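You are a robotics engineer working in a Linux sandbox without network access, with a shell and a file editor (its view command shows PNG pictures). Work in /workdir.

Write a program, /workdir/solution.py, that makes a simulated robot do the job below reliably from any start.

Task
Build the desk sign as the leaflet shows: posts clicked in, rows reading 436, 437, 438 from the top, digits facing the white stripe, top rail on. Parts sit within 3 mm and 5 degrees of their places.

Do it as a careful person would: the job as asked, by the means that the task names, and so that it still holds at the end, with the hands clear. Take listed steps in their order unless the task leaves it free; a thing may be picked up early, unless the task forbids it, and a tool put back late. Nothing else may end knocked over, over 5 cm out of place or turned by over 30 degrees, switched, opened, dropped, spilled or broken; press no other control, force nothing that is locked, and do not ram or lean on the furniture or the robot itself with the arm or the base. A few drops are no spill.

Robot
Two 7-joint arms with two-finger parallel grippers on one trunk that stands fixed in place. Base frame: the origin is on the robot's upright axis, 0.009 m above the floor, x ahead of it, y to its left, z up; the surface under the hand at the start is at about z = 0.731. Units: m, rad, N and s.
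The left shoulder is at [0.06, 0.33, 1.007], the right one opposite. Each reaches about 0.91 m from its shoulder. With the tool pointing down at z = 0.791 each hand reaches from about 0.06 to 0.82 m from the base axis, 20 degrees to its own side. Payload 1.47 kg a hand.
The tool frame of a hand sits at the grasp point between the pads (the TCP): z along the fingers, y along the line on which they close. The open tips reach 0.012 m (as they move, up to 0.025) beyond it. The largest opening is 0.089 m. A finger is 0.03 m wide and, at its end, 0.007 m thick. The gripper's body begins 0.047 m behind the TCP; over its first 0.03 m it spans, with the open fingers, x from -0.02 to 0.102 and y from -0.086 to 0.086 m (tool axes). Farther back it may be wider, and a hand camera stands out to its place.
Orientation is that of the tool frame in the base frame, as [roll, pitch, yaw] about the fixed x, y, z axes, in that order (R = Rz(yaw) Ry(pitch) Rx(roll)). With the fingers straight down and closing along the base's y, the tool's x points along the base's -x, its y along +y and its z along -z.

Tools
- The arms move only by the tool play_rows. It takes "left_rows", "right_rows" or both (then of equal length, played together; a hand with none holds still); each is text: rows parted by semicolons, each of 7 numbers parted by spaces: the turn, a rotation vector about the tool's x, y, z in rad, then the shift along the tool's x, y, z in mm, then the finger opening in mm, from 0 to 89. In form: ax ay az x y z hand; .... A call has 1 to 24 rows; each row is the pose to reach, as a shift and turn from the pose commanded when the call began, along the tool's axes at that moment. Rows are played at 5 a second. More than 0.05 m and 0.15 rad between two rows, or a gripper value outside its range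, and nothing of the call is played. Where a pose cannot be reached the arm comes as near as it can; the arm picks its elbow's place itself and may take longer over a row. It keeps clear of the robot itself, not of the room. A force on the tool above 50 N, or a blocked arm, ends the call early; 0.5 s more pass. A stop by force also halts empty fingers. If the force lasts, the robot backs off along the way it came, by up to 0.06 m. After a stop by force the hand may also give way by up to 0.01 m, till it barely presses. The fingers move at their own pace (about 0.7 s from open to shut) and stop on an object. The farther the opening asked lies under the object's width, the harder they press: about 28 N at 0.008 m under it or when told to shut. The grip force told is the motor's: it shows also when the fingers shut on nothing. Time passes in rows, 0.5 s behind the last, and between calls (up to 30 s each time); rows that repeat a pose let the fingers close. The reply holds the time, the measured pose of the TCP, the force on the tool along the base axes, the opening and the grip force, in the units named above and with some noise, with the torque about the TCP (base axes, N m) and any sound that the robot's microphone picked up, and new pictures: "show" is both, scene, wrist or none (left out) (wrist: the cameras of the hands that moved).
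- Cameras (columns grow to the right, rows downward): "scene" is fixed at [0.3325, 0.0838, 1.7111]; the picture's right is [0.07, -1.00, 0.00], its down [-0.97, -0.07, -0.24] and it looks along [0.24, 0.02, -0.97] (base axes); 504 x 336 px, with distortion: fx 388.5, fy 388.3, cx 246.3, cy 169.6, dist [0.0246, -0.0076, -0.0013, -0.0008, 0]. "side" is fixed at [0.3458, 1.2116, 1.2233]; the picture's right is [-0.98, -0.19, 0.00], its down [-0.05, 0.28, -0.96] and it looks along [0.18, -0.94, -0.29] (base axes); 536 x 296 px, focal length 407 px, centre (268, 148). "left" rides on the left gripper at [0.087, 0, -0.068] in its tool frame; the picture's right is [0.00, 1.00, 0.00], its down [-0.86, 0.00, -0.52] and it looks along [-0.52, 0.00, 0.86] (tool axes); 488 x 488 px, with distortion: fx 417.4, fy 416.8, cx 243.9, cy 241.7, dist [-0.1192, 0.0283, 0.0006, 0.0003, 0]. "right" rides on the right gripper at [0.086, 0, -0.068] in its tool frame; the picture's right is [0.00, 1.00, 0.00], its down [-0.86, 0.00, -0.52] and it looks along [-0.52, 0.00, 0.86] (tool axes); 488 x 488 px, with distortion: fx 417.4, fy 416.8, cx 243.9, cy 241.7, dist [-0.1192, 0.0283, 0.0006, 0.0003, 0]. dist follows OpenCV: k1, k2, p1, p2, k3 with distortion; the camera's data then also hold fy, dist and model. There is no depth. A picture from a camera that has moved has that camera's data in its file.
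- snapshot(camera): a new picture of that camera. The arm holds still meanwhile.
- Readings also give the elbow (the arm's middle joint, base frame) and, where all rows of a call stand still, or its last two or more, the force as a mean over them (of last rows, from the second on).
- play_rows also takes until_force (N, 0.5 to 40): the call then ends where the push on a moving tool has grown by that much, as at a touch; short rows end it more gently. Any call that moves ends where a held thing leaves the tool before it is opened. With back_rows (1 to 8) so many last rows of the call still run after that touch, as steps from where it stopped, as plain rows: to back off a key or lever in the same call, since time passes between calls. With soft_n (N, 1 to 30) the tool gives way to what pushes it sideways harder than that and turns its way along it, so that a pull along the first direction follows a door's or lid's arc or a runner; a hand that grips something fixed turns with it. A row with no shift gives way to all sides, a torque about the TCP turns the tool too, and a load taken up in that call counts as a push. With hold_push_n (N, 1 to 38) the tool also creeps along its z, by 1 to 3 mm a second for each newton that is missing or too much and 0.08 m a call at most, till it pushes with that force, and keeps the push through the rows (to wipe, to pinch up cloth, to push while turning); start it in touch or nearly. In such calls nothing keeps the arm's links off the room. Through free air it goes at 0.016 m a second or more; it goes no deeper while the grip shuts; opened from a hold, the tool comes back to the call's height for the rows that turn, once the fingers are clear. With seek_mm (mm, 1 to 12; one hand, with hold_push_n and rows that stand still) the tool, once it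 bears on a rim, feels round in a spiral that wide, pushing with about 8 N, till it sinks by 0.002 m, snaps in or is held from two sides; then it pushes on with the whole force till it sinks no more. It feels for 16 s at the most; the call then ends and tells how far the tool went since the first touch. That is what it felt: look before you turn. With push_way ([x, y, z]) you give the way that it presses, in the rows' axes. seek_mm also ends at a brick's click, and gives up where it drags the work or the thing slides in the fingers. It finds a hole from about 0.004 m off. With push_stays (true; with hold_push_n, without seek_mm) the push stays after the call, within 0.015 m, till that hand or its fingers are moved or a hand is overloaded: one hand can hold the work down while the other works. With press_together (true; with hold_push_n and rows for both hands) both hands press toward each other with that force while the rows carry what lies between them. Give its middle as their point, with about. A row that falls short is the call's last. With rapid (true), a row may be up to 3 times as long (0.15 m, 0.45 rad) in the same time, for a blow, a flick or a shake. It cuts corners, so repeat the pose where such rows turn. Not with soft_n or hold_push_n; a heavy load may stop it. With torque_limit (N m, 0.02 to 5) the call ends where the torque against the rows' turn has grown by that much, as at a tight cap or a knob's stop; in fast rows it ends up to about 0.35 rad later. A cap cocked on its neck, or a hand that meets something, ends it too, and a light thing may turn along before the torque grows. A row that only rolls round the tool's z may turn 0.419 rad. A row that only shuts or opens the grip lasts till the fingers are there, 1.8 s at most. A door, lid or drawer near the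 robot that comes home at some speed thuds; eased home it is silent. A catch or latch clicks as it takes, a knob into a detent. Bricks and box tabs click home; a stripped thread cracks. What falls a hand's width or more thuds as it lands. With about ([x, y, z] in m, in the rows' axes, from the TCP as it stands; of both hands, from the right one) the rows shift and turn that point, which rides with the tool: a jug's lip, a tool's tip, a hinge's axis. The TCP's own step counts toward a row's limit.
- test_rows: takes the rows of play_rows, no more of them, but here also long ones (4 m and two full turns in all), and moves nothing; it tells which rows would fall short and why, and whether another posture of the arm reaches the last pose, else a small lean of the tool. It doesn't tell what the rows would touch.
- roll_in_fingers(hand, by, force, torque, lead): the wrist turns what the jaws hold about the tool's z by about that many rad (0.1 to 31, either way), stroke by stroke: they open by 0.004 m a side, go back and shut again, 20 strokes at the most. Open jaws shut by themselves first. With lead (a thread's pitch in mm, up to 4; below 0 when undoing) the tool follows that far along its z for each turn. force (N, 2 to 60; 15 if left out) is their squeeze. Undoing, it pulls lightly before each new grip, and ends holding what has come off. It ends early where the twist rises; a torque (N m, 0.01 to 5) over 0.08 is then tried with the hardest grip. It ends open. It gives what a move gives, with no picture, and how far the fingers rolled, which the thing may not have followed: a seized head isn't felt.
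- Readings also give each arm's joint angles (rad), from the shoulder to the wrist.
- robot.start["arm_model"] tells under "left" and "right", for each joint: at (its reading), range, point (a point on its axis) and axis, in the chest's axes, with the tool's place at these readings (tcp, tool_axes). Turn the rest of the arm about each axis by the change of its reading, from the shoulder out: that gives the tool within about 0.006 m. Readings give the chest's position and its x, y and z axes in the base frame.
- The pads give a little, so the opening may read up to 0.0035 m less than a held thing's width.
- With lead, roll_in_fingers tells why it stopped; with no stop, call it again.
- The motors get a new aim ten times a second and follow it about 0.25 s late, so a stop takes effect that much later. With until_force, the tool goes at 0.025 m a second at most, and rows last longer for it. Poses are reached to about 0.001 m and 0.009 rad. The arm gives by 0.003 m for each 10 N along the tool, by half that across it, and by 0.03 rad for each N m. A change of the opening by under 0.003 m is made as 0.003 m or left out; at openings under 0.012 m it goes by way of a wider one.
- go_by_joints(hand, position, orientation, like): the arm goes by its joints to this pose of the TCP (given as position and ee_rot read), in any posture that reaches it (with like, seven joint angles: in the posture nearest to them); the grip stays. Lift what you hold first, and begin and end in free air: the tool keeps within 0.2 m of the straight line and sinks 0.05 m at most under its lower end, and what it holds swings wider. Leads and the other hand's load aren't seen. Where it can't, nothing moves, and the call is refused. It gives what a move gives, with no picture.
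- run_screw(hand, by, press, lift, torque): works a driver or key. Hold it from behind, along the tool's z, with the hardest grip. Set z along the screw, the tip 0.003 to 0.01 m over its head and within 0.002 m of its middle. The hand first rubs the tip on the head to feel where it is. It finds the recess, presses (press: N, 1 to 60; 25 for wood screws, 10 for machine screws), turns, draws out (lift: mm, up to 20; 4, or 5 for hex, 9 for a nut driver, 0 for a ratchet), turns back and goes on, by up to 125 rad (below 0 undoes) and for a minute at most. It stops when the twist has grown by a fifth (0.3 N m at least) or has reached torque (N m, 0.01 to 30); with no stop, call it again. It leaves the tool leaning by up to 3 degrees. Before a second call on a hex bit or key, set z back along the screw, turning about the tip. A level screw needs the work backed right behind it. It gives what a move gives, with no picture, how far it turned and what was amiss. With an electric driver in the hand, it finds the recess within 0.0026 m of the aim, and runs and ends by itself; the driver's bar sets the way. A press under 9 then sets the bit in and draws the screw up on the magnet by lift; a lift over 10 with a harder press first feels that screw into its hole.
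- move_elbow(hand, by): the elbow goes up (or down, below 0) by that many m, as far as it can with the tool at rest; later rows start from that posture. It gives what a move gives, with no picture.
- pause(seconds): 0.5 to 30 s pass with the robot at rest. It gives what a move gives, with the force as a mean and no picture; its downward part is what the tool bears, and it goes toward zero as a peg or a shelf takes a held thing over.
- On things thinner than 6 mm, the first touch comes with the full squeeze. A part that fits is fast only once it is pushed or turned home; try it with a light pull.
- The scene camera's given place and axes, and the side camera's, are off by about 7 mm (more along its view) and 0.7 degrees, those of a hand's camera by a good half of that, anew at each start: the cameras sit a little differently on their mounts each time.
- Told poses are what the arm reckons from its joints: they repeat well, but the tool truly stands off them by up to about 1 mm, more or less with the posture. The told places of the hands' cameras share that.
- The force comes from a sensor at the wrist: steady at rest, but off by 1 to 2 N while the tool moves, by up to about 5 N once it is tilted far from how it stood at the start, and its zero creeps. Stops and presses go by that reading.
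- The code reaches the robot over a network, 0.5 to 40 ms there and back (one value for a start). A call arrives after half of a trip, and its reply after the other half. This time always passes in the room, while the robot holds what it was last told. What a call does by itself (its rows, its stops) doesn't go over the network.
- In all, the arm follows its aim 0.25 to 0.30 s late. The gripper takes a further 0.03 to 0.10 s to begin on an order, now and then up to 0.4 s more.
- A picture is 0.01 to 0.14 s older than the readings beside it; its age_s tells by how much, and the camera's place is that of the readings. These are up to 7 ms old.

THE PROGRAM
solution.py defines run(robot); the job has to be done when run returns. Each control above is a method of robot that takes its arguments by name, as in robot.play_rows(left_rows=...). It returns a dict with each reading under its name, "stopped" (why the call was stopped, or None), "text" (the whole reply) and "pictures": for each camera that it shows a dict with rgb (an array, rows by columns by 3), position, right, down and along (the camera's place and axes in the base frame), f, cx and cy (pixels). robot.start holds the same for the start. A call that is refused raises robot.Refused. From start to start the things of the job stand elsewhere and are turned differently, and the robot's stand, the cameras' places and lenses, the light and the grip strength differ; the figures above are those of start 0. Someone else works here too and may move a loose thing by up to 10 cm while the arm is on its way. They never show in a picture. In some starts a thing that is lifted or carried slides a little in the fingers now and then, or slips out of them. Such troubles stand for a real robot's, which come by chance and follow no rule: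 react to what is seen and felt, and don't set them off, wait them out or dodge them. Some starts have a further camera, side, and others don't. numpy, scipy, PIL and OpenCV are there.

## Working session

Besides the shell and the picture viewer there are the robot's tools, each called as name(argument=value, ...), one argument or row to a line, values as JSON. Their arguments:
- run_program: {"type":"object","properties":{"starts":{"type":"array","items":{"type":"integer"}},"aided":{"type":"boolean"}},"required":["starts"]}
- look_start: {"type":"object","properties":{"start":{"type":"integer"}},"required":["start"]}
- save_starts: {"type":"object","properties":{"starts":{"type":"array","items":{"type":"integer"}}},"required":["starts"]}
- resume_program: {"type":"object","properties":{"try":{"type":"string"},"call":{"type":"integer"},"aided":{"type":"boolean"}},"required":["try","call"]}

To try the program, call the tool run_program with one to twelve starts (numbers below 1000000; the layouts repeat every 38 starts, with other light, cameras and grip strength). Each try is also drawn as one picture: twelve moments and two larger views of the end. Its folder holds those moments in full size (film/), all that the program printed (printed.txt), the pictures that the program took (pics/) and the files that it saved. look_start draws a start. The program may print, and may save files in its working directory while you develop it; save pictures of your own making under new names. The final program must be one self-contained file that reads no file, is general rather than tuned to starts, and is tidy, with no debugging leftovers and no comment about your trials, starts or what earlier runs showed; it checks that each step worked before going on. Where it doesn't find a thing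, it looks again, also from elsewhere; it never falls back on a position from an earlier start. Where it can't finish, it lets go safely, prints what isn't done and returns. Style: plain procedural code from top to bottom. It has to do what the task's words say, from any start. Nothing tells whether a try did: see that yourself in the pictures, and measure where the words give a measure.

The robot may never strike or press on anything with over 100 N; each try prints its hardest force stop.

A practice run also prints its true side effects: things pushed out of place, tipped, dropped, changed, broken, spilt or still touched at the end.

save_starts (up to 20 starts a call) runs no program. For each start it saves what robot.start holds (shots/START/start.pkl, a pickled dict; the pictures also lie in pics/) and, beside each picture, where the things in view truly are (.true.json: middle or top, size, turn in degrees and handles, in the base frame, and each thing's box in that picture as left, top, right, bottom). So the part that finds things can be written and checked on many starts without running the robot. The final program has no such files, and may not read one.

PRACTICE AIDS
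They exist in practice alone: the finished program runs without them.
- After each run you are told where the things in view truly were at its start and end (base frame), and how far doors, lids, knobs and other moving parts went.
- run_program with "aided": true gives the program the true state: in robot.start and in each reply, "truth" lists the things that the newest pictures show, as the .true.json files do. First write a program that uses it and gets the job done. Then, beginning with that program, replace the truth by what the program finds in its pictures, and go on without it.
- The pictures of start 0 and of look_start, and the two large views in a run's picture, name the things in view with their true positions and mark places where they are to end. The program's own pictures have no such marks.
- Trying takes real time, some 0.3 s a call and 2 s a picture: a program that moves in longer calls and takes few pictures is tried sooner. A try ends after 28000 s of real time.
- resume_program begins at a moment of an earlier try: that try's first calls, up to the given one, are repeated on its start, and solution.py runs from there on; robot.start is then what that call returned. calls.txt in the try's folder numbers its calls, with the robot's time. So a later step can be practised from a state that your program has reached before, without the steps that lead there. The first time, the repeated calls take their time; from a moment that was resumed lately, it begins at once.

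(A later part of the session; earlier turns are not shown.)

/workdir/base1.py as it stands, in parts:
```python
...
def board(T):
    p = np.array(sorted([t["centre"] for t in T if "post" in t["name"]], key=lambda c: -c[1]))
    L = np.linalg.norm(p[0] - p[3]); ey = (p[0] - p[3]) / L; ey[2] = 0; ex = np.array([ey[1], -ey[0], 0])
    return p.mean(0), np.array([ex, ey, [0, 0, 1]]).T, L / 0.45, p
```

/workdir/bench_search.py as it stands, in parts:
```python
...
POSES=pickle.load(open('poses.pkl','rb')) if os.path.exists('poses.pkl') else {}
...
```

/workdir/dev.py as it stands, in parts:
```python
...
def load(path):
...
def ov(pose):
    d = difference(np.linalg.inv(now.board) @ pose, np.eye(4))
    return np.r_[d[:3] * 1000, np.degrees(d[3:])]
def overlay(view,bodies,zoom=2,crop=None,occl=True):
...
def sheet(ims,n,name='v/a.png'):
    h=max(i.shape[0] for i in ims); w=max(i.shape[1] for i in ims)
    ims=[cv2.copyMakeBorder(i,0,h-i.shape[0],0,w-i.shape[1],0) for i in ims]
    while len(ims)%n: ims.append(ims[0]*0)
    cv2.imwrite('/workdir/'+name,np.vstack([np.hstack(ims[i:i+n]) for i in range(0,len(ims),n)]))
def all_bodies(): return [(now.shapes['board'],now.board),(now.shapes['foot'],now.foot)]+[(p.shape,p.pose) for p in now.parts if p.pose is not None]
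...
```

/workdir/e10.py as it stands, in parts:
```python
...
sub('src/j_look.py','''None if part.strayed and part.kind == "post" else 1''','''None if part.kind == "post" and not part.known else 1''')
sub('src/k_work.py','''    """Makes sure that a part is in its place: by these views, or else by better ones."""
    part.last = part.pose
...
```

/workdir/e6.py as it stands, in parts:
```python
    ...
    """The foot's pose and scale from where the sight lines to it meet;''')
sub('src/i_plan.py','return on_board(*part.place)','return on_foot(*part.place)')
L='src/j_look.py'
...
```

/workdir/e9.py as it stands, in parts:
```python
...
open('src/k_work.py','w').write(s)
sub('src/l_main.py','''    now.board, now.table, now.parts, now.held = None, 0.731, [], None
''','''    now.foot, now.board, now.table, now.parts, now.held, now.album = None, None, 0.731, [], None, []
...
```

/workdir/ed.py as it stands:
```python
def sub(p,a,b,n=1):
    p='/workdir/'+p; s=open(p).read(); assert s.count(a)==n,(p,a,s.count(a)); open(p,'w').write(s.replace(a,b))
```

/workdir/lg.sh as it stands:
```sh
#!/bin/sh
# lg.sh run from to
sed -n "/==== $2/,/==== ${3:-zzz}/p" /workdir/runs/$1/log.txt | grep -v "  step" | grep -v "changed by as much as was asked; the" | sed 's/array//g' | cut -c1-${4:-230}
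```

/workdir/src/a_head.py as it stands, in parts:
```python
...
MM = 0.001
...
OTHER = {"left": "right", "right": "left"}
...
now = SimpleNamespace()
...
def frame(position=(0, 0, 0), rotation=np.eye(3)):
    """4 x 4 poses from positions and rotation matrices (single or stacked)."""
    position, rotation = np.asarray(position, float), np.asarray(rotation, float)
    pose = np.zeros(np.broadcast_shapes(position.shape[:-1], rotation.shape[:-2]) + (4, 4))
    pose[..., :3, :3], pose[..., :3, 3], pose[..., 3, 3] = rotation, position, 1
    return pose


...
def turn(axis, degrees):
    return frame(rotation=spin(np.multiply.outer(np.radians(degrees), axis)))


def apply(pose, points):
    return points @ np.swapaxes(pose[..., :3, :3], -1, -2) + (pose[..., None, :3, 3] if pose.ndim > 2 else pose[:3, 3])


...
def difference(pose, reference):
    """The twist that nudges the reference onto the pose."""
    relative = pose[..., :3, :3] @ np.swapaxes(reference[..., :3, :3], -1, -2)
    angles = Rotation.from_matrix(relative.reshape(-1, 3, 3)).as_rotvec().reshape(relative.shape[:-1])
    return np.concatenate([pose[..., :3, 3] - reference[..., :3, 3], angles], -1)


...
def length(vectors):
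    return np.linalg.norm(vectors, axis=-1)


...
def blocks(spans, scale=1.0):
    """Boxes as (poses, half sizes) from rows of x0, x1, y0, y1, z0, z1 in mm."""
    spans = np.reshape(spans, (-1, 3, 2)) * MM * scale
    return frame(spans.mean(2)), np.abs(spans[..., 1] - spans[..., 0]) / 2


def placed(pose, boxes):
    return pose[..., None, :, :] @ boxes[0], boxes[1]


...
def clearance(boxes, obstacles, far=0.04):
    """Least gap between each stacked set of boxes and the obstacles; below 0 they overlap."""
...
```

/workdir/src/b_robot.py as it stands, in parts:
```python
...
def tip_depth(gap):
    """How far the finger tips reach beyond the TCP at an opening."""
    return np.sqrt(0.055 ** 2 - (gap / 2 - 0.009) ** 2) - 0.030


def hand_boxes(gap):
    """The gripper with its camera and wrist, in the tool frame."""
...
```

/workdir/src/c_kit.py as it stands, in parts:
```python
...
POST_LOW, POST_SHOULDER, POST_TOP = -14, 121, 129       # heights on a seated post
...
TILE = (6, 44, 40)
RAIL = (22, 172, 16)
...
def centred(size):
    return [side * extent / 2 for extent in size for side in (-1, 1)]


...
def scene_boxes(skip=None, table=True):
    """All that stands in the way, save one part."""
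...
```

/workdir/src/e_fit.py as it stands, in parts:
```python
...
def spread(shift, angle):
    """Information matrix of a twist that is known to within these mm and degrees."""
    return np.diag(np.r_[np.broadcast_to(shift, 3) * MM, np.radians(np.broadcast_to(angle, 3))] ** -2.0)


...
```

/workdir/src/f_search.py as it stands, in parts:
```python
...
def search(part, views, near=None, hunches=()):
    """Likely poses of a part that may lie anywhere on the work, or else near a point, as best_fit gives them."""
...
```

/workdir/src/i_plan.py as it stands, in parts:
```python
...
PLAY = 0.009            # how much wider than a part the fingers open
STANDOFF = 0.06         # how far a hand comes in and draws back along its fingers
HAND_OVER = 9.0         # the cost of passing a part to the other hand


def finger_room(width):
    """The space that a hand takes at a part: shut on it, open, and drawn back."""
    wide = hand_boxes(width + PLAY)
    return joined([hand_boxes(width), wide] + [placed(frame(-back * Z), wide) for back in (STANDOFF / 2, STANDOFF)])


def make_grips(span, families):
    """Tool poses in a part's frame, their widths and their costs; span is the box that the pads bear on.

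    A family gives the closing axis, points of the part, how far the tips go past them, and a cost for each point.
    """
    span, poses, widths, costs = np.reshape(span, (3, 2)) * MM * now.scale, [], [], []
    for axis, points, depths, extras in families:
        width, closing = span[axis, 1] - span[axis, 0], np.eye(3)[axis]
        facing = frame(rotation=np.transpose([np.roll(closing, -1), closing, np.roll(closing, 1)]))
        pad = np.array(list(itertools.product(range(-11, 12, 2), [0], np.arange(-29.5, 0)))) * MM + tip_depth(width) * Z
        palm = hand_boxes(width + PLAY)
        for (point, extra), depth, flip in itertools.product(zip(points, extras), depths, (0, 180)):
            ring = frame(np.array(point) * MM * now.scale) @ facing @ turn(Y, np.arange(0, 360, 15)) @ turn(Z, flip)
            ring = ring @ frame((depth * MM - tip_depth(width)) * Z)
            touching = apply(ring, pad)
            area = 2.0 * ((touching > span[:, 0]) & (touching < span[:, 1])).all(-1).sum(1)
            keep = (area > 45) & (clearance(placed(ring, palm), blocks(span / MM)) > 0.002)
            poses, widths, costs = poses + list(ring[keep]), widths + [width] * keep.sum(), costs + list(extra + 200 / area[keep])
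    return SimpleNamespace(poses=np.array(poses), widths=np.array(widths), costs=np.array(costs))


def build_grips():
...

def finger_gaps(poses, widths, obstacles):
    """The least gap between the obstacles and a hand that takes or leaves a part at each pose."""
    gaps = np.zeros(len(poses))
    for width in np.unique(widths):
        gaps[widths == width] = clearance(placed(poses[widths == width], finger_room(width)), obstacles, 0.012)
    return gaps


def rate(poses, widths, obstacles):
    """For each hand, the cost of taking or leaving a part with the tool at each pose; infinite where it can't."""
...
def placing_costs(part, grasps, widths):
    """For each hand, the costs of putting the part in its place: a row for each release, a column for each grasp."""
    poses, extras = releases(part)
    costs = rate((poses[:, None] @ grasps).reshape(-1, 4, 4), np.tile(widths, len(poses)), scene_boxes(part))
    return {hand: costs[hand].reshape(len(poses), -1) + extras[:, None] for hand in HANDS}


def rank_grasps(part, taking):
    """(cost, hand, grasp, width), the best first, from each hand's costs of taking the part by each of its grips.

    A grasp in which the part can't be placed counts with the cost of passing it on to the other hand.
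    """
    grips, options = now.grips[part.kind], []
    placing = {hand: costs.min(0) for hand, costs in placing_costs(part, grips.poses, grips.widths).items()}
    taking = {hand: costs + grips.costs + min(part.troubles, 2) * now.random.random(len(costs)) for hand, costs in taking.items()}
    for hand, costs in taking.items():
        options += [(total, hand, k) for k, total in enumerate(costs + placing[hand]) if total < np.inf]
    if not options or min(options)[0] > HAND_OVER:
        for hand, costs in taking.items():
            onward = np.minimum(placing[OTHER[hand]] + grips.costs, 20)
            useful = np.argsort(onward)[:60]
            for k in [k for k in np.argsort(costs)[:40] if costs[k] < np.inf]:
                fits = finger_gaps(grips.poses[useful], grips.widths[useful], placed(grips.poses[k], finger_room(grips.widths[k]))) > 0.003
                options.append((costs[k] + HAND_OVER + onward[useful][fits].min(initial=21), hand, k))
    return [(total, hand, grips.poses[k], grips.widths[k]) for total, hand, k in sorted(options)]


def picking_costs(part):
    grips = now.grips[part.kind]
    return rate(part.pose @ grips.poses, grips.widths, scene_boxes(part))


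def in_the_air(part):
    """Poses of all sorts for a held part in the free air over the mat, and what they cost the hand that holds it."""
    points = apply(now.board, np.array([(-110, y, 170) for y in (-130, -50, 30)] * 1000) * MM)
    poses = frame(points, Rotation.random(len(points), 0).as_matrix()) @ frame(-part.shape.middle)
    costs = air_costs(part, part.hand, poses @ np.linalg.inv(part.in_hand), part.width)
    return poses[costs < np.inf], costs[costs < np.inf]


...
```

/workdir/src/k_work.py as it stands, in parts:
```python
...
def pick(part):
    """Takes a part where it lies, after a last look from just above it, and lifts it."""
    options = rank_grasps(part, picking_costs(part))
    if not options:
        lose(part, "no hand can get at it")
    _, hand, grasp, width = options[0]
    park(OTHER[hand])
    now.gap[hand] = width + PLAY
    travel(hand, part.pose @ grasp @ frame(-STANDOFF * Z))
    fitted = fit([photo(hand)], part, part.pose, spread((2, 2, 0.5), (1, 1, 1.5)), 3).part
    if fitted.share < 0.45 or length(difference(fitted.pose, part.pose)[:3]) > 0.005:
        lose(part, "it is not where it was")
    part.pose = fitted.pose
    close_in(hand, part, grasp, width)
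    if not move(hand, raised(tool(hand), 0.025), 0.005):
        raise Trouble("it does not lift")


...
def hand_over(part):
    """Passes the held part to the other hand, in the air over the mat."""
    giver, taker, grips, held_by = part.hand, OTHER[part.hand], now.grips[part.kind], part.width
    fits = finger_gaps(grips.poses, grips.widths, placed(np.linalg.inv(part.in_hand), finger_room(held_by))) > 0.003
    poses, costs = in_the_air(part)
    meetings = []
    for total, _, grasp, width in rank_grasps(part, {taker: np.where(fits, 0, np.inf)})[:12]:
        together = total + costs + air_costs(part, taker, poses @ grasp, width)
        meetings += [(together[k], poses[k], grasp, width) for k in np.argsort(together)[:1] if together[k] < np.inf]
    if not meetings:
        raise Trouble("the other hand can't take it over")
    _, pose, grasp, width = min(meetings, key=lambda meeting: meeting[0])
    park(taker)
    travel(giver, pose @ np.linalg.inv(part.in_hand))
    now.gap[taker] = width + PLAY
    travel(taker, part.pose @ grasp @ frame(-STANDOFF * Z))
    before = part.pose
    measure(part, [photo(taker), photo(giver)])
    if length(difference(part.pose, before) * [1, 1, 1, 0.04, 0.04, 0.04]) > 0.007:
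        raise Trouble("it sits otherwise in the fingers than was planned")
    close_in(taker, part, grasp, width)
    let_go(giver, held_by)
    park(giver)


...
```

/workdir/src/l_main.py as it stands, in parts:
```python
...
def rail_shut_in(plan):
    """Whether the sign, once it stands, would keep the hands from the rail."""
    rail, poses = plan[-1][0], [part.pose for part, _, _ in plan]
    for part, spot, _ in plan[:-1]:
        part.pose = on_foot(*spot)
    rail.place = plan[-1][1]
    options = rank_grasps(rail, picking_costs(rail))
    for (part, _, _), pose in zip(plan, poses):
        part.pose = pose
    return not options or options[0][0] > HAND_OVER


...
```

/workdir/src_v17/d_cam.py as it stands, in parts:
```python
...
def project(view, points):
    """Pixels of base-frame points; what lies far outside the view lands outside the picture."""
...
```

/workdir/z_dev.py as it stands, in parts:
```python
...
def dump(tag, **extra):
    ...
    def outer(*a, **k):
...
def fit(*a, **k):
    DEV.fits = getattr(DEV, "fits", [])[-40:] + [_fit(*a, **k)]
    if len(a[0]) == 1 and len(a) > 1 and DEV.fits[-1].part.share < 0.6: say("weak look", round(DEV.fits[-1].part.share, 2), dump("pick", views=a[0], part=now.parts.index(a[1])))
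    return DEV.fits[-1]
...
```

View /workdir/v/a.png

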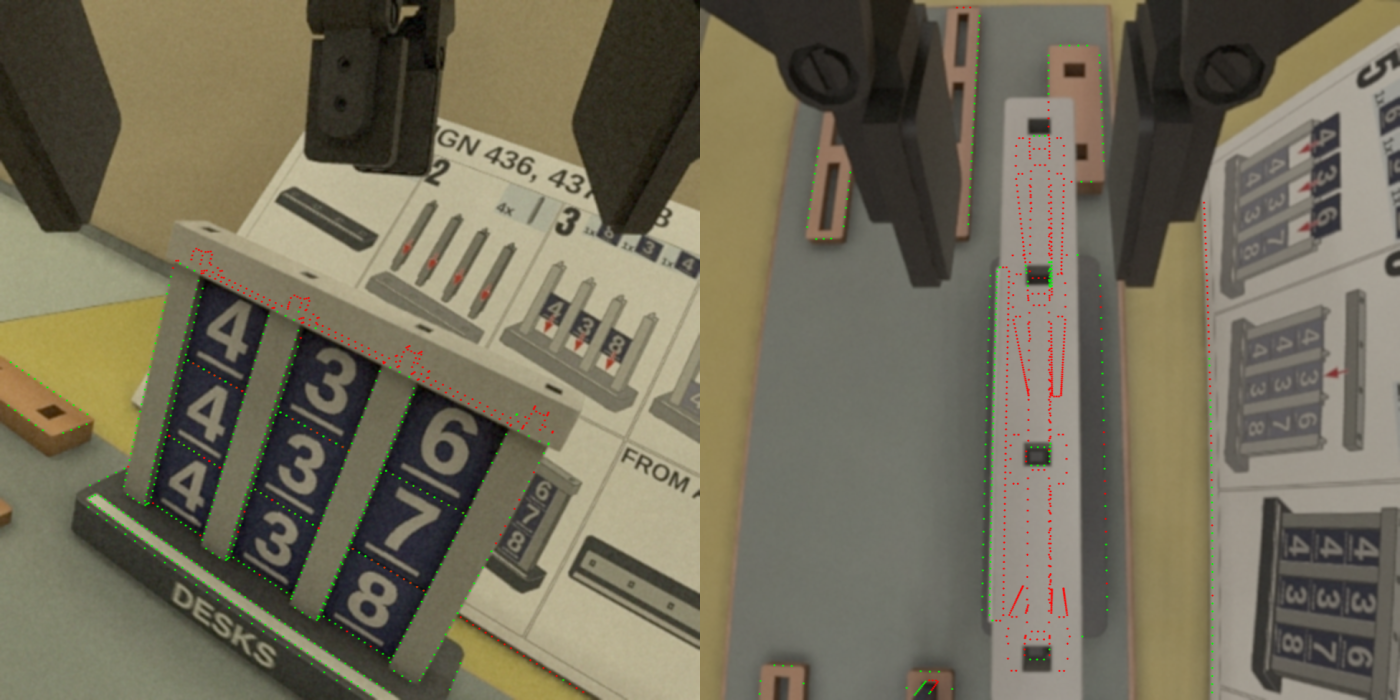

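```bash
cd /workdir && grep -h -B1 -A9 "it is not where it was" runs/021_start{3,24,26}/log.txt | sed 's/array//g' | cut -c1-200; grep "weak look" runs/021_*/log.txt
```

```text
 197.3 c53    weak look 0.28 d004
 197.3 c53    !bring it is not where it was
 201.6 c54   >find post
 212.3 c60    >search d005 far
 212.3 c60    <search [(80, 0.85, ([ 19., 167.,  -8.,  -0.,  -0.,  -1.])), (80, 0.85, ([ 19., 167.,  -8.,  -0.,  -0.,  -1.])), (80, 0.85, ([ 19., 167.,  -8.,  -0.,  -0.,  -1.]))] cpu 10.0
 244.1 c67    >search d006 near
 244.1 c67    <search [(79, 0.79, ([ 19., 167.,  -8.,   0.,   0.,   0.])), (79, 0.79, ([ 19., 167.,  -8.,   0.,   0.,   0.])), (79, 0.79, ([ 19., 167.,  -8.,   0.,   0.,   0.]))] cpu 9.2
 244.1 c67   <find [ 18.7 166.6  -8.    0.    0.1   0.2] known False est-true [ 0.4  1.9 -1.1] tilt 0 cpu 28.2
 244.1 c67    <rank_grasps [(1.6, 'left', ([  0.,   5., 111.]), [0.0, -0.26, -0.97], [0.0, -0.97, 0.26])] cpu 0.5
 266.5 c70    >close_in left look 90 [ 18.7 167.3  -8.    0.3   0.1  -0.5] est-true [ 0.4  2.2 -1.1] tilt 0
 271.2 c72     <slide_to True left [ 0.1  0.1 -0.1 -6.  -3.6  7.3] F [ 0.1  0.1 -0.3] cpu 0.0
--
 294.8 c123    weak look 0.43 d012
 294.8 c123    !bring it is not where it was
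 299.4 c124   >find post
 308.7 c130    >search d013 far
 308.7 c130    <search [(91, 0.88, ([  19., -174.,   -8.,    0.,   -0.,   -0.])), (91, 0.88, ([  19., -174.,   -8.,    0.,   -0.,   -0.])), (91, 0.88, ([  19., -174.,   -8.,    0.,   -0.,   -0.]))] cp
 354.5 c139    >search d014 near
 354.5 c139    <search [(85, 0.89, ([  19., -174.,   -7.,    0.,   -0.,    0.])), (85, 0.89, ([  19., -174.,   -7.,    0.,   -0.,    0.])), (85, 0.89, ([  19., -174.,   -7.,    0.,   -0.,    0.]))] cp
 354.5 c139   <find [  19.1 -174.3   -7.4    0.    -0.1    0.5] known False est-true [ 1.1 -2.2 -0.2] tilt 0 cpu 34.7
 354.5 c139    <rank_grasps [(1.3, 'right', ([  0.,   4., 131.]), [0.0, -0.26, -0.97], [0.0, -0.97, 0.26])] cpu 0.4
 372.8 c141    >close_in right look 89 [  19.4 -173.9   -7.4   -0.1   -0.2    0.2] est-true [ 1.2 -1.7 -0.3] tilt 0
 377.6 c143     <slide_to True left [ 0.1 -0.   0.4 -3.  -0.7  4. ] F [ 0.5 -0.1  0.4] cpu 0.0
--
 186.8 c51    weak look 0.37 d004
 186.8 c51    !bring it is not where it was
 190.8 c52   >find post
 199.1 c58    >search d005 far
 199.1 c58    <search [(78, 0.8, ([ 19., 174.,  -8.,  -0.,  -0.,   0.])), (78, 0.8, ([ 19., 174.,  -8.,  -0.,  -0.,   0.])), (78, 0.8, ([ 19., 174.,  -8.,  -0.,  -0.,   0.]))] cpu 9.9
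 229.7 c65    >search d006 near
 229.7 c65    <search [(80, 0.82, ([  19.,  174.,   -8.,   -0.,   -0., -180.])), (78, 0.81, ([ 19., 174.,  -8.,  -0.,   0.,   0.])), (78, 0.81, ([  19.,  174.,   -8.,    0.,   -0., -180.]))] cpu 9.7
 229.7 c65   <find [  19.3  174.5   -7.8   -0.    -0.1 -179.7] known False est-true [ 0.3  0.4 -0.8] tilt 0 cpu 28.3
 229.7 c65    <rank_grasps [(1.3, 'left', ([  0.,  -4., 131.]), [0.0, 0.26, -0.97], [0.0, 0.97, 0.26])] cpu 0.5
 252.1 c68    >close_in left look 86 [  19.3  175.4   -7.8    0.1    0.6 -179.7] est-true [ 0.1  0.9 -0.7] tilt 0
 256.9 c70     <slide_to True left [-0.1 -0.5  0.2 -4.3 -0.3  0.7] F [ 0.  -0.2  0.4] cpu 0.0
runs/021_start2/log.txt: 483.0 c238    weak look 0.56 d026
runs/021_start24/log.txt: 294.8 c123    weak look 0.43 d012
runs/021_start26/log.txt: 186.8 c51    weak look 0.37 d004
runs/021_start29/log.txt:1073.4 c464    weak look 0.29 d053
runs/021_start3/log.txt: 197.3 c53    weak look 0.28 d004
```

```bash
cd /workdir && cat > t21.py <<'EOF'
exec(open('dev.py').read())
ims=[]
for f in sys.argv[1:]:
    D,V,part=load('runs/'+f)
    for st in (3,1.5,0.9):
        V[0].pose=V[0].told@now.mount[V[0].name]
        r=fit(V, part, part.pose, spread((2, 2, 0.5), (1, 1, 1.5)), st); print(st,r.part.share,r.part.seen,ov(r.part.pose),r.board.share,r.board.seen,difference(r.board.pose,now.board)*1000)
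        if st==3:
            c=project(V[0],apply(part.pose,part.shape.middle)).clip(110,378).astype(int)
            ims+=[overlay(V[0],[b for b in all_bodies() if b[1] is not part.pose]+[(part.shape,r.part.pose)],3,(c[0]-70,c[1]-110,c[0]+70,c[1]+110))]
sheet(ims,3)
EOF
python t21.py 021_start3/d004 021_start24/d012 021_start26/d004
```

```text
3 0.27971766545222354 156.0 [ 17.99 167.41  -7.54  -0.02   0.21   0.03] 0.8589711016919239 83.0 [ 0.42  0.25 -0.   -0.03 -0.02  2.11]
1.5 0.29931963407076323 156.0 [ 17.82 167.42  -7.53   0.     0.28  -0.03] 0.8588985764836691 83.0 [ 0.43  0.24 -0.   -0.03 -0.02  2.09]
0.9 0.29956597548264724 156.0 [ 17.81 167.4   -7.52   0.01   0.27  -0.01] 0.8587971882647779 83.0 [ 0.42  0.24 -0.   -0.03 -0.02  2.06]
3 0.4319835488313164 153.0 [  19.27 -175.03   -7.82   -0.68   -0.1    -0.18] 0.8725490570068359 92.0 [-0.09 -0.5  -0.    0.04 -0.02 -0.6 ]
1.5 0.40436167498819187 153.0 [  19.23 -175.04   -7.84   -0.52   -0.05   -0.1 ] 0.8734857702767977 93.0 [-0.08 -0.48 -0.    0.04 -0.02 -0.6 ]
0.9 0.3963828242682164 153.0 [  19.17 -175.01   -7.76   -0.27   -0.02   -0.15] 0.8735111195554015 93.0 [-0.09 -0.46 -0.    0.04 -0.02 -0.6 ]
3 0.36841393763722935 153.0 [ 19.51 175.31  -7.94   0.57  -0.59  -0.16] 0.866965133152651 89.0 [-0.05  0.18 -0.   -0.02 -0.01  0.46]
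1.5 0.3793677037058313 153.0 [ 19.49 175.23  -7.89   0.14  -0.57   0.09] 0.8683122422960069 90.0 [-0.05  0.18 -0.   -0.01 -0.01  0.36]
0.9 0.34025164834814137 153.0 [ 19.45 175.23  -7.93   0.03  -0.45   0.53] 0.8694408542507297 91.0 [-0.05  0.18 -0.   -0.01 -0.01  0.25]
```

View /workdir/v/a.png

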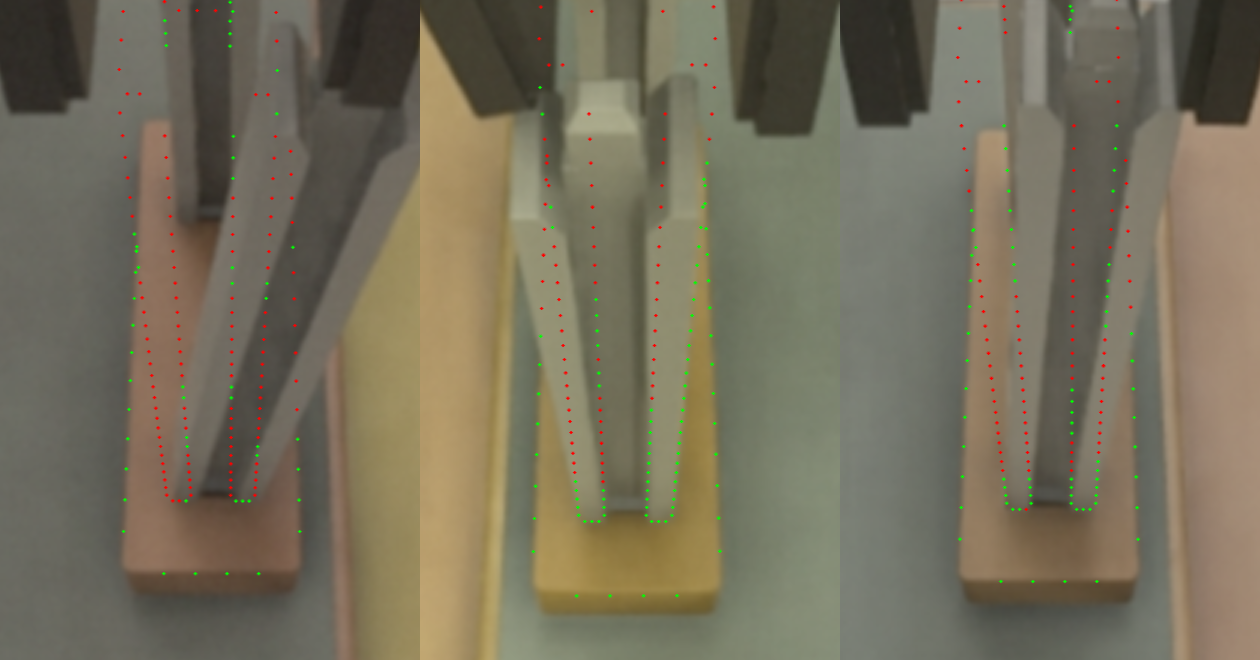

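```bash
cd /workdir && ./lg.sh 021_start27 "the 7 of 437" zzz 220 | head -14;  ./lg.sh 021_start30 "the 6 of 436" zzz 220 | head -14; cat > t22.py <<'EOF'
exec(open('dev.py').read())
ims=[]; P={}
for f in sys.argv[1:]:
    D,V,part=load('runs/'+f); now.album=[]
    r=search(part,V,D['near'],D['hunches']); part.pose=r[0][2]; P[f]=part.pose
    for v in V:
        c=project(v,apply(part.pose,part.shape.middle)).clip(130,358).astype(int)
        ims+=[cv2.resize(overlay(v,all_bodies(),2,(c[0]-130,c[1]-130,c[0]+130,c[1]+130)),(440,440),interpolation=cv2.INTER_AREA)]
sheet(ims,3); pickle.dump(P,open('stuck.pkl','wb'))
EOF

```

```text
 683.9 c317  >install ==== the 7 of 437
 683.9 c317    <rank_grasps [(2.8, 'right', ([ 0., -5., 27.]), [0.0, 0.26, -0.97], [0.0, 0.97, 0.26])] cpu 0.4
 697.5 c323    >close_in right look 93 [ -54.9 -197.7   -2.     0.2    0.7    0.1] est-true [-0.1  0.5 -0.5] tilt 0
 702.3 c325     <slide_to True left [ 0.5  0.   0.4  0.1  3.3 -5.6] F [-0.2  1.1  0.1] cpu 0.0
 703.3 c326    <close_in width 5.9 of 5.9 cpu 0.0
 707.3 c328    reply ['stopped in row 2 (right hand): the held thing left the tool; the commanded pose is now the measured one'] [-0.6  0.3 -0.1] [-0.3  1.1  0. ]
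 707.3 c328    !bring it slipped out of the fingers
 710.9 c329   >find tile
 727.7 c336    >search d036 far
 727.7 c336    <search [(38, 0.88, ([ -32., -220.,  -14.,  -24.,  -78.,  -19.])), (38, 0.88, ([ -32., -220.,  -14.,  -24.,  -78.,  -19.])), (37, 0.88, ([ -32., -220.,  -14.,  -24.,  -78.,  -19.]))] cpu 9.6
 773.7 c347    >search d037 near
 773.7 c347    <search [(32, 0.81, ([ -32., -220.,  -14.,  -22.,  -75.,  -19.])), (32, 0.81, ([ -32., -220.,  -14.,  -22.,  -75.,  -19.])), (32, 0.82, ([ -32., -220.,  -14.,  -24.,  -78.,  -19.]))] cpu 8.4
 773.7 c347   <find [ -31.7 -219.9  -13.5   20.2  101.4  -23.8] known True est-true [ 0.1  0.1 -1.1] tilt 100 cpu 27.7
 773.7 c347    <rank_grasps [] cpu 0.4
 836.2 c387  >install ==== the 6 of 436
 836.2 c387    <rank_grasps [(3.6, 'left', ([ 0.,  5., 27.]), [0.0, -0.26, -0.97], [0.0, 0.97, -0.26])] cpu 0.5
 859.3 c394    >close_in left look 77 [-52.5 191.5  -1.7  -0.   -1.   -0.1] est-true [ 0.9  1.6 -0.6] tilt 0
 864.3 c396     <slide_to True left [-0.3 -0.4 -0.1  2.8  4.9  3.6] F [ 0.6 -0.7 -0.9] cpu 0.0
 865.2 c397    <close_in width 5.5 of 5.7 cpu 0.0
 869.4 c400    reply ['heard: thud', 'stopped in row 5 (left hand): the held thing left the tool; the commanded pose is now the measured one'] [ 0.4 -0.6 -0.5] [ 0.3 -0.4  0.3]
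 869.4 c400    !bring it slipped out of the fingers
 878.9 c402   >find tile
 899.0 c409    >search d046 far
 899.0 c409    <search [(39, 0.85, ([ -17.,  131.,  -18., -127.,   -3., -126.])), (39, 0.84, ([ -17.,  131.,  -18., -127.,   -3., -126.])), (39, 0.84, ([ -17.,  131.,  -18., -127.,   -3., -127.]))] cpu 12.7
 938.0 c418    >search d047 near
 938.0 c418    <search [(36, 0.84, ([-17., 131., -18.,   2., -89.,   2.])), (36, 0.82, ([-17., 131., -18.,   1., -89.,   1.])), (36, 0.82, ([-17., 131., -18.,   1., -89.,   1.]))] cpu 11.6
 938.0 c418   <find [-16.8 130.6 -18.3  -1.5  90.9   1.5] known True est-true [ 0.4  1.3 -1.3] tilt 90 cpu 33.5
 938.0 c418    <rank_grasps [] cpu 0.5
```

```bash
cd /workdir && python t22.py 021_start27/d037 021_start30/d047
```

```text
(no output)
```

View /workdir/v/a.png

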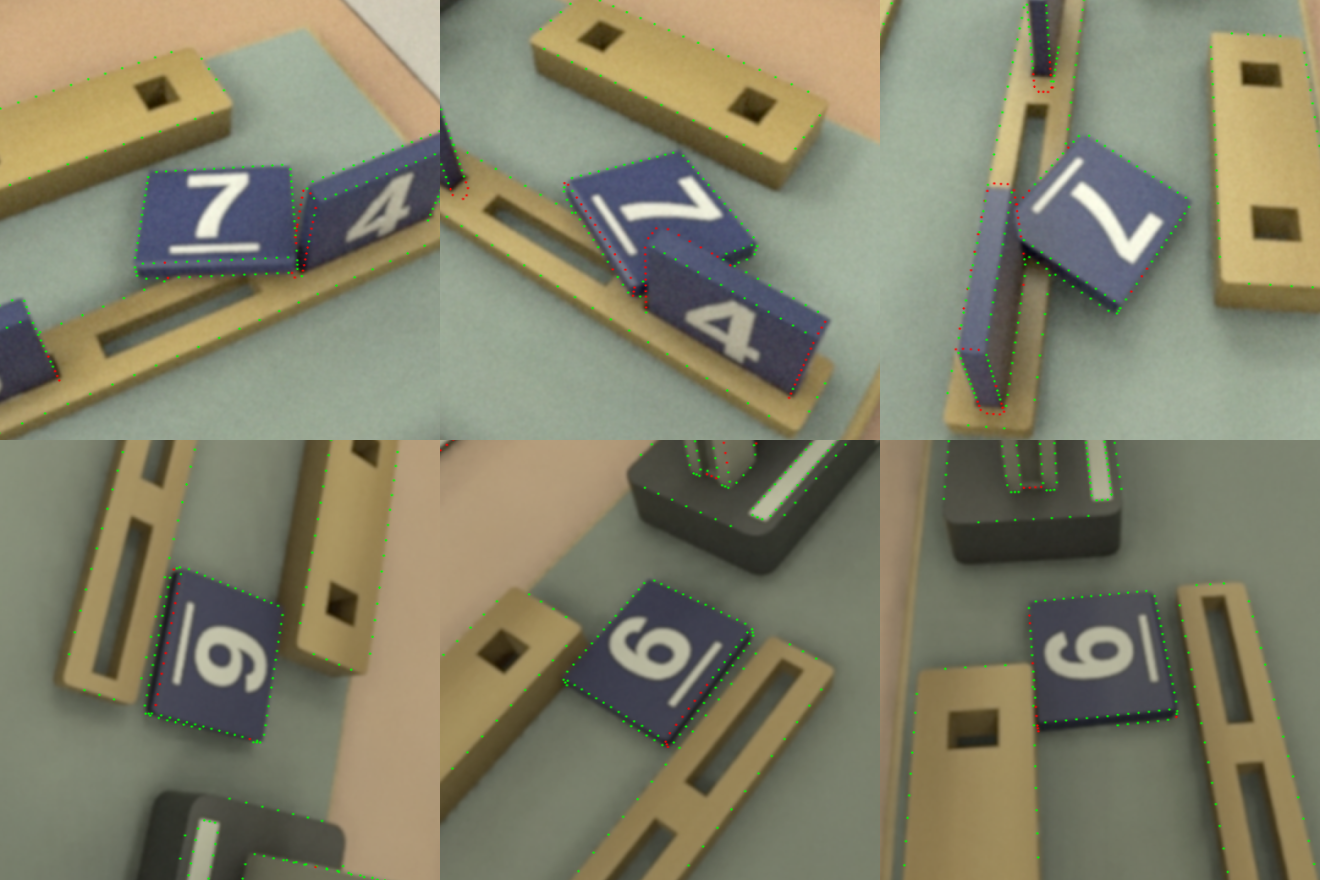

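```bash
cd /workdir && cat > t23.py <<'EOF'
import sys; A=sys.argv; 
src=open('bench_search.py').read().split("if __name__")[0]; exec(src)
def cases():
    for f,(k,pose) in sorted(POSES.items()):
        D,V,part=load(f[:-4]); part.pose=pose; yield f[9:-9],part
    for f,pose in pickle.load(open('stuck.pkl','rb')).items():
        D,V,part=load('runs/'+f); part.pose=pose; yield f,part
if len(A)<2:
  for f,part in cases():
    build_grips(); part.troubles=0; t=time.time(); o=rank_grasps(part,picking_costs(part))
    up=np.abs(part.pose[2,:3]).argmax()
    print(f,part.kind,ov(frame(apply(part.pose,part.shape.middle)))[:3].round(),'xyz'[up],'tilt %.0f'%np.degrees(np.arccos(abs(part.pose[2,up]))),len(o),o and '%.1f w%.0f'%(o[0][0],o[0][3]*1000),'%.1fs'%(time.time()-t))
EOF
python t23.py
```

```text
start14/d019 tile [-15.  44.  21.] z tilt 14 0 [] 0.6s
start14/d023 tile [ -9. -70.  21.] z tilt 1 25 12.0 w6 1.1s
start14/d025 rail [-67.  25. -15.] z tilt 1 40 2.7 w23 2.3s
start15/d004 post [  7. 102.  46.] z tilt 0 188 1.2 w15 0.7s
start15/d095 post [ 8. 63.  6.] y tilt 0 3 6.0 w15 0.6s
start15/d100 tile [ 174. -312.  -26.] x tilt 1 0 [] 0.9s
start15/d101 tile [ -16. -314.  -27.] x tilt 1 6 17.0 w41 0.6s
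start15/d102 rail [-123.  -27.  -13.] z tilt 0 197 2.7 w20 2.5s
start16/d012 post [-69. -43.  -2.] y tilt 12 29 11.8 w15 1.0s
start16/d013 post [  56. -148.   -6.] x tilt 17 12 12.4 w13 0.7s
start16/d014 tile [ -40. -150.   -4.] y tilt 42 0 [] 0.4s
start16/d015 tile [-128.  -43.   -8.] x tilt 21 9 11.1 w38 0.8s
start18/d004 post [-69.  98. -13.] x tilt 0 0 [] 0.6s
start18/d013 post [ -80. -163.   -6.] x tilt 1 2 6.9 w13 0.6s
start18/d014 tile [-60. 264.  -4.] z tilt 30 0 [] 0.5s
start18/d015 tile [-37.  18.  -4.] x tilt 42 10 13.2 w38 0.8s
start18/d016 rail [-108.   -5.  -11.] x tilt 0 172 6.2 w15 2.6s
start19/d004 post [14. 66.  6.] y tilt 0 38 12.1 w16 1.2s
start19/d033 post [-40.  14.   3.] x tilt 23 15 12.3 w14 0.7s
start19/d038 tile [-117.  168.   -4.] z tilt 33 0 [] 0.5s
start19/d039 tile [-123.  -91.   -2.] z tilt 0 44 1.1 w6 1.1s
start19/d040 tile [ -39. -133.   -2.] z tilt 1 0 [] 0.5s
start19/d041 rail [-118.  -25.  -11.] x tilt 1 173 5.5 w16 2.4s
start20/d004 post [ 10. 135.  52.] z tilt 0 209 1.0 w17 0.7s
start20/d099 tile [-32. 166. -15.] x tilt 12 2 16.9 w42 1.1s
start20/d100 tile [-142. -115.    5.] z tilt 22 57 0.9 w6 0.7s
start20/d101 tile [  0. -64.   3.] x tilt 1 0 [] 0.6s
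start20/d102 rail [-97.   0. -15.] z tilt 1 235 1.7 w23 2.5s
start25/d004 post [-67.  63.  -0.] x tilt 12 42 4.7 w14 0.6s
start25/d022 tile [-79. 180. -14.] x tilt 13 4 21.6 w43 0.6s
start25/d023 tile [-121.  -62.  -19.] x tilt 1 15 14.6 w43 0.9s
start25/d027 tile [ -59. -236.    4.] z tilt 26 20 3.2 w6 0.6s
start25/d028 rail [  5. 121.  -4.] z tilt 13 4 5.9 w21 2.0s
start33/d012 post [-74. -58.  -1.] x tilt 12 25 4.6 w14 0.6s
start33/d019 tile [-82. 180. -15.] x tilt 13 11 15.0 w44 0.7s
start33/d020 tile [-139.   22.  -12.] x tilt 26 20 14.2 w44 0.8s
start33/d021 tile [ -21. -157.  -19.] x tilt 0 6 14.3 w44 0.6s
021_start27/d037 tile [ -32. -220.  -13.] x tilt 14 0 [] 0.5s
021_start30/d047 tile [-17. 130. -18.] x tilt 1 0 [] 0.5s
```

```bash
cd /workdir && cat > t24.py <<'EOF'
exec(open('t23.py').read())
ims=[]
for f,(k,pose) in sorted(POSES.items()):
    if not any(x in f for x in A[1].split(',')): continue
    D,V,part=load(f[:-4]); part.pose=pose
    for v in V[2:]:
        c=project(v,apply(part.pose,part.shape.middle)).clip(140,348).astype(int)
        ims+=[cv2.resize(overlay(v,[(part.shape,pose)],2,(c[0]-140,c[1]-140,c[0]+140,c[1]+140)),(330,330),interpolation=cv2.INTER_AREA)]
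sheet(ims,4)
EOF
python t24.py 14/d019,15/d100,16/d014,18/d004,18/d014,19/d038,19/d040,20/d101
```

```text
(no output)
```

View /workdir/v/a.png

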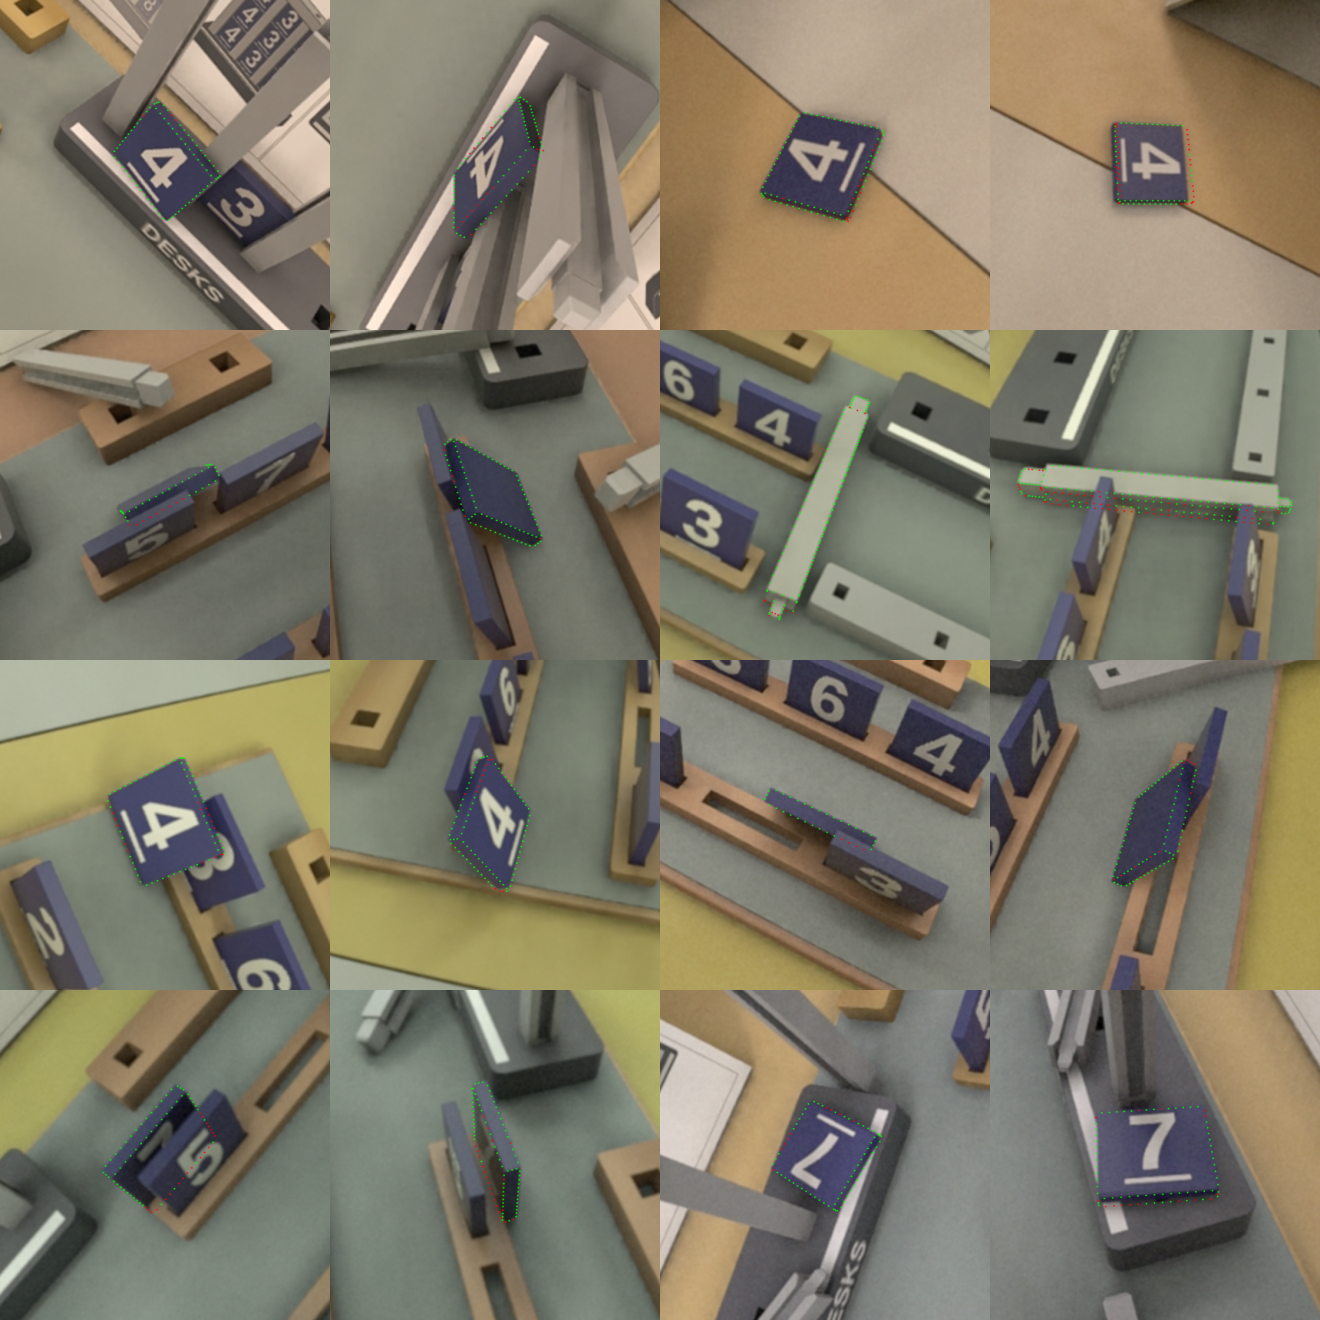

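```bash
cd /workdir && cat > e11.py <<'EOF'
from ed import sub
s=open('src/i_plan.py').read()
a=s.index('def make_grips'); b=s.index('def finger_gaps')
s=s[:a]+'''def grip_poses(kind, axes, points, angles, offsets):
    """Tool poses in a part's frame, and their widths. The fingers close along one of its axes and are turned about it by
    an angle; the middle of their tips lies off a point of the part by an offset (mm, along the tool's x and z).
    """
    widths, closing = np.ptp(np.reshape(GRIP_SPANS[kind], (3, 2)), axis=1)[axes] * MM * now.scale, np.eye(3)[axes]
    facing = np.stack([np.roll(closing, -1, 1), closing, np.roll(closing, 1, 1)], -1)
    tips = offsets * MM @ [X, Z] - np.outer(tip_depth(widths), Z)
    poses = frame(points * MM * now.scale, facing) @ turn(Y, angles) @ frame(tips)
    return np.concatenate([poses, poses @ turn(Z, 180)]), np.tile(widths, 2)


def sound_grips(kind, poses, widths, costs, least_area):
    """Those grips that have enough of the pads (square mm) on the part, and the hand clear of it when it stands off."""
    span = np.reshape(GRIP_SPANS[kind], (3, 2)) * MM * now.scale
    pad = np.array(list(itertools.product(range(-11, 12, 2), [0], np.arange(-29.5, 0)))) * MM
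    touching = apply(poses @ frame(np.outer(tip_depth(widths), Z)), pad)
    area = 2.0 * ((touching > span[:, 0]) & (touching < span[:, 1])).all(-1).sum(1)
    keep = area > least_area
    for width, (back, gap) in itertools.product(np.unique(widths), ((0, 0.002), (STANDOFF, 0.022))):
        palms = placed(poses[widths == width] @ frame(-back * Z), hand_boxes(width + PLAY))
        keep[widths == width] &= clearance(palms, blocks(span / MM)) > gap
    return SimpleNamespace(poses=poses[keep], widths=widths[keep], costs=costs[keep] + 200 / area[keep])


def build_grips():
    """The usual grips of each kind of part, from families of closing axis, points, depths and a cost for each point."""
    along_post, along_rail = [(0, 0, z) for z in (110, 95, 65, 35, 12)], [(0, y, 0) for y in range(-75, 76, 25)]
    families = {"post": [(axis, along_post, (4, 10), np.arange(5) * 0.2 + 0.3 * axis) for axis in (0, 1)],
                "tile": [(0, [(0, 0, 10), (0, 0, -10), (0, 12, 0), (0, -12, 0)], [7], [0] * 4),
                         (1, [(0, 0, 13), (0, 0, 0), (0, 0, -13)], (0.7, 2), [1] * 3), (2, [(0, 0, 0)], (0.7, 2), [2])],
                "rail": [(axis, along_rail, (-3, 2, 6), np.abs(along_rail)[:, 1] / 30) for axis in (0, 2)]}
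    now.grips = {}
    for kind in families:
        rows = np.array([(axis, *point, angle, 0, depth, cost) for axis, points, depths, costs in families[kind]
                         for point, cost in zip(points, costs) for depth in depths for angle in range(0, 360, 15)])
        poses, widths = grip_poses(kind, rows[:, 0].astype(int), rows[:, 1:4], rows[:, 4], rows[:, 5:7])
        now.grips[kind] = sound_grips(kind, poses, widths, np.tile(rows[:, 7], 2), 45)


def odd_grips(part, count=30000):
    """Grips for a part that lies awkwardly: any that have room there, if only with a corner of the pads."""
    span = np.reshape(GRIP_SPANS[part.kind], (3, 2))
    axes = now.random.choice(np.nonzero(np.ptp(span, axis=1) < 50)[0], count)
    points = np.where(np.eye(3)[axes], 0, now.random.uniform(*span.T, (count, 3)))
    poses, widths = grip_poses(part.kind, axes, points, now.random.uniform(0, 360, count), now.random.uniform((-11, 0), (11, 4), (count, 2)))
    keep, obstacles = (part.pose @ poses)[:, 2, 2] < 0, scene_boxes(part)
    for width in np.unique(widths):
        chosen = keep & (widths == width)
        fingers = [boxes[:4] for boxes in hand_boxes(width + PLAY)]
        keep[chosen] = clearance(placed(part.pose @ poses[chosen], fingers), obstacles, 0.001) > 0.0004
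    keep = now.random.permutation(np.nonzero(keep)[0])[:3000]
    off_middle = length(np.tile(points, (2, 1)) - span.mean(1))[keep] / 30
    return sound_grips(part.kind, poses[keep], widths[keep], off_middle, 18)


'''+s[b:]
s=s.replace('''HAND_OVER = 9.0         # the cost of passing a part to the other hand
''','''HAND_OVER = 9.0         # the cost of passing a part to the other hand
GRIP_SPANS = {"post": (-8, 8, -7, 7, 0, POST_SHOULDER), "tile": centred(TILE), "rail": centred(RAIL)}     # what the pads bear on
''')
a=s.index('def rank_grasps'); b=s.index('def in_the_air')
s=s[:a]+'''def rank_grasps(part, grips, taking):
    """(cost, hand, grasp, width), the best first, from each hand's costs of taking the part by each of the grips.

    A grasp in which the part can't be placed counts with the cost of passing it on to the other hand.
    """
    placing, usual, options = placing_costs(part, grips.poses, grips.widths), now.grips[part.kind], []
    taking = {hand: costs + grips.costs + min(part.troubles, 2) * now.random.random(len(costs)) for hand, costs in taking.items()}
    for hand, costs in taking.items():
        options += [(total, hand, k) for k, total in enumerate(costs + placing[hand].min(0)) if total < np.inf]
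    if not options or min(options)[0] > HAND_OVER:
        placing = placing_costs(part, usual.poses, usual.widths)
        for hand, costs in taking.items():
            onward = np.minimum(placing[OTHER[hand]].min(0) + usual.costs, 20)
            useful = np.argsort(onward)[:60]
            for k in [k for k in np.argsort(costs)[:40] if costs[k] < np.inf]:
                fits = finger_gaps(usual.poses[useful], usual.widths[useful], placed(grips.poses[k], finger_room(grips.widths[k]))) > 0.003
                options.append((costs[k] + HAND_OVER + onward[useful][fits].min(initial=21), hand, k))
    return [(total, hand, grips.poses[k], grips.widths[k]) for total, hand, k in sorted(options)]


def ways_to_pick(part, grips):
    """The grasps by which the part can be taken where it lies, as rank_grasps gives them."""
    return rank_grasps(part, grips, rate(part.pose @ grips.poses, grips.widths, scene_boxes(part))) if len(grips.poses) else []


'''+s[b:]
open('src/i_plan.py','w').write(s)
sub('src/k_work.py','''    options = rank_grasps(part, picking_costs(part))
    if not options:''','''    options = ways_to_pick(part, now.grips[part.kind])
    if not options or options[0][0] > 2 * HAND_OVER:
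        options = sorted(options + ways_to_pick(part, odd_grips(part)), key=lambda option: option[0])
    if not options:''')
sub('src/k_work.py','rank_grasps(part, {taker','rank_grasps(part, grips, {taker')
sub('src/l_main.py','rank_grasps(rail, picking_costs(rail))','ways_to_pick(rail, now.grips["rail"])')
sub('t23.py','''o=rank_grasps(part,picking_costs(part))''','''o=ways_to_pick(part,now.grips[part.kind]); n0=len(o); c0=o and round(o[0][0],1)
    if o and o[0][0]<15: continue
    g=odd_grips(part); o=ways_to_pick(part,g); print(n0,c0,len(g.poses),end=' ')
    if o:
        k=[np.allclose(p,o[0][2]) for p in g.poses].index(True); P=part.pose@o[0][2]; print('gripcost %.1f tooltilt %.0f gap %.1f'%(g.costs[k],np.degrees(np.arccos(-P[2,2])),1000*finger_gaps(P[None],np.array([o[0][3]]),scene_boxes(part))[0]),end=' ')''')
EOF
python e11.py; python t23.py
```

```text
0 [] 180 gripcost 5.0 tooltilt 76 gap 0.5 start14/d019 tile [-15.  44.  21.] z tilt 14 5 19.9 w47 2.3s
0 [] 1406 gripcost 5.9 tooltilt 11 gap 0.9 start15/d100 tile [ 174. -312.  -26.] x tilt 1 26 19.4 w41 5.3s
6 17.0 476 gripcost 2.9 tooltilt 1 gap 1.8 start15/d101 tile [ -16. -314.  -27.] x tilt 1 40 15.5 w41 3.1s
0 [] 556 gripcost 4.2 tooltilt 4 gap 1.3 start16/d014 tile [ -40. -150.   -4.] y tilt 42 80 25.7 w38 4.7s
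0 [] 572 gripcost 1.8 tooltilt 31 gap 3.0 start18/d004 post [-69.  98. -13.] x tilt 0 187 5.0 w13 2.3s
0 [] 1582 gripcost 1.9 tooltilt 30 gap 4.9 start18/d014 tile [-60. 264.  -4.] z tilt 30 40 12.8 w6 3.7s
0 [] 1580 gripcost 1.3 tooltilt 33 gap 7.2 start19/d038 tile [-117.  168.   -4.] z tilt 33 80 12.3 w6 3.9s
0 [] 2306 gripcost 3.5 tooltilt 12 gap 4.3 start19/d040 tile [ -39. -133.   -2.] z tilt 1 132 6.9 w43 5.1s
2 16.9 846 gripcost 1.6 tooltilt 2 gap 2.0 start20/d099 tile [-32. 166. -15.] x tilt 12 80 14.3 w42 6.3s
0 [] 922 gripcost 5.7 tooltilt 5 gap 0.4 start20/d101 tile [  0. -64.   3.] x tilt 1 12 18.9 w46 3.1s
4 21.6 1102 gripcost 4.9 tooltilt 39 gap 1.5 start25/d022 tile [-79. 180. -14.] x tilt 13 50 19.4 w43 4.4s
11 15.0 1280 gripcost 2.0 tooltilt 16 gap 2.4 start33/d019 tile [-82. 180. -15.] x tilt 13 80 13.4 w44 5.2s
0 [] 236 021_start27/d037 tile [ -32. -220.  -13.] x tilt 14 0 [] 2.0s
0 [] 242 gripcost 10.1 tooltilt 26 gap 0.5 021_start30/d047 tile [-17. 130. -18.] x tilt 1 2 41.4 w42 1.9s
```

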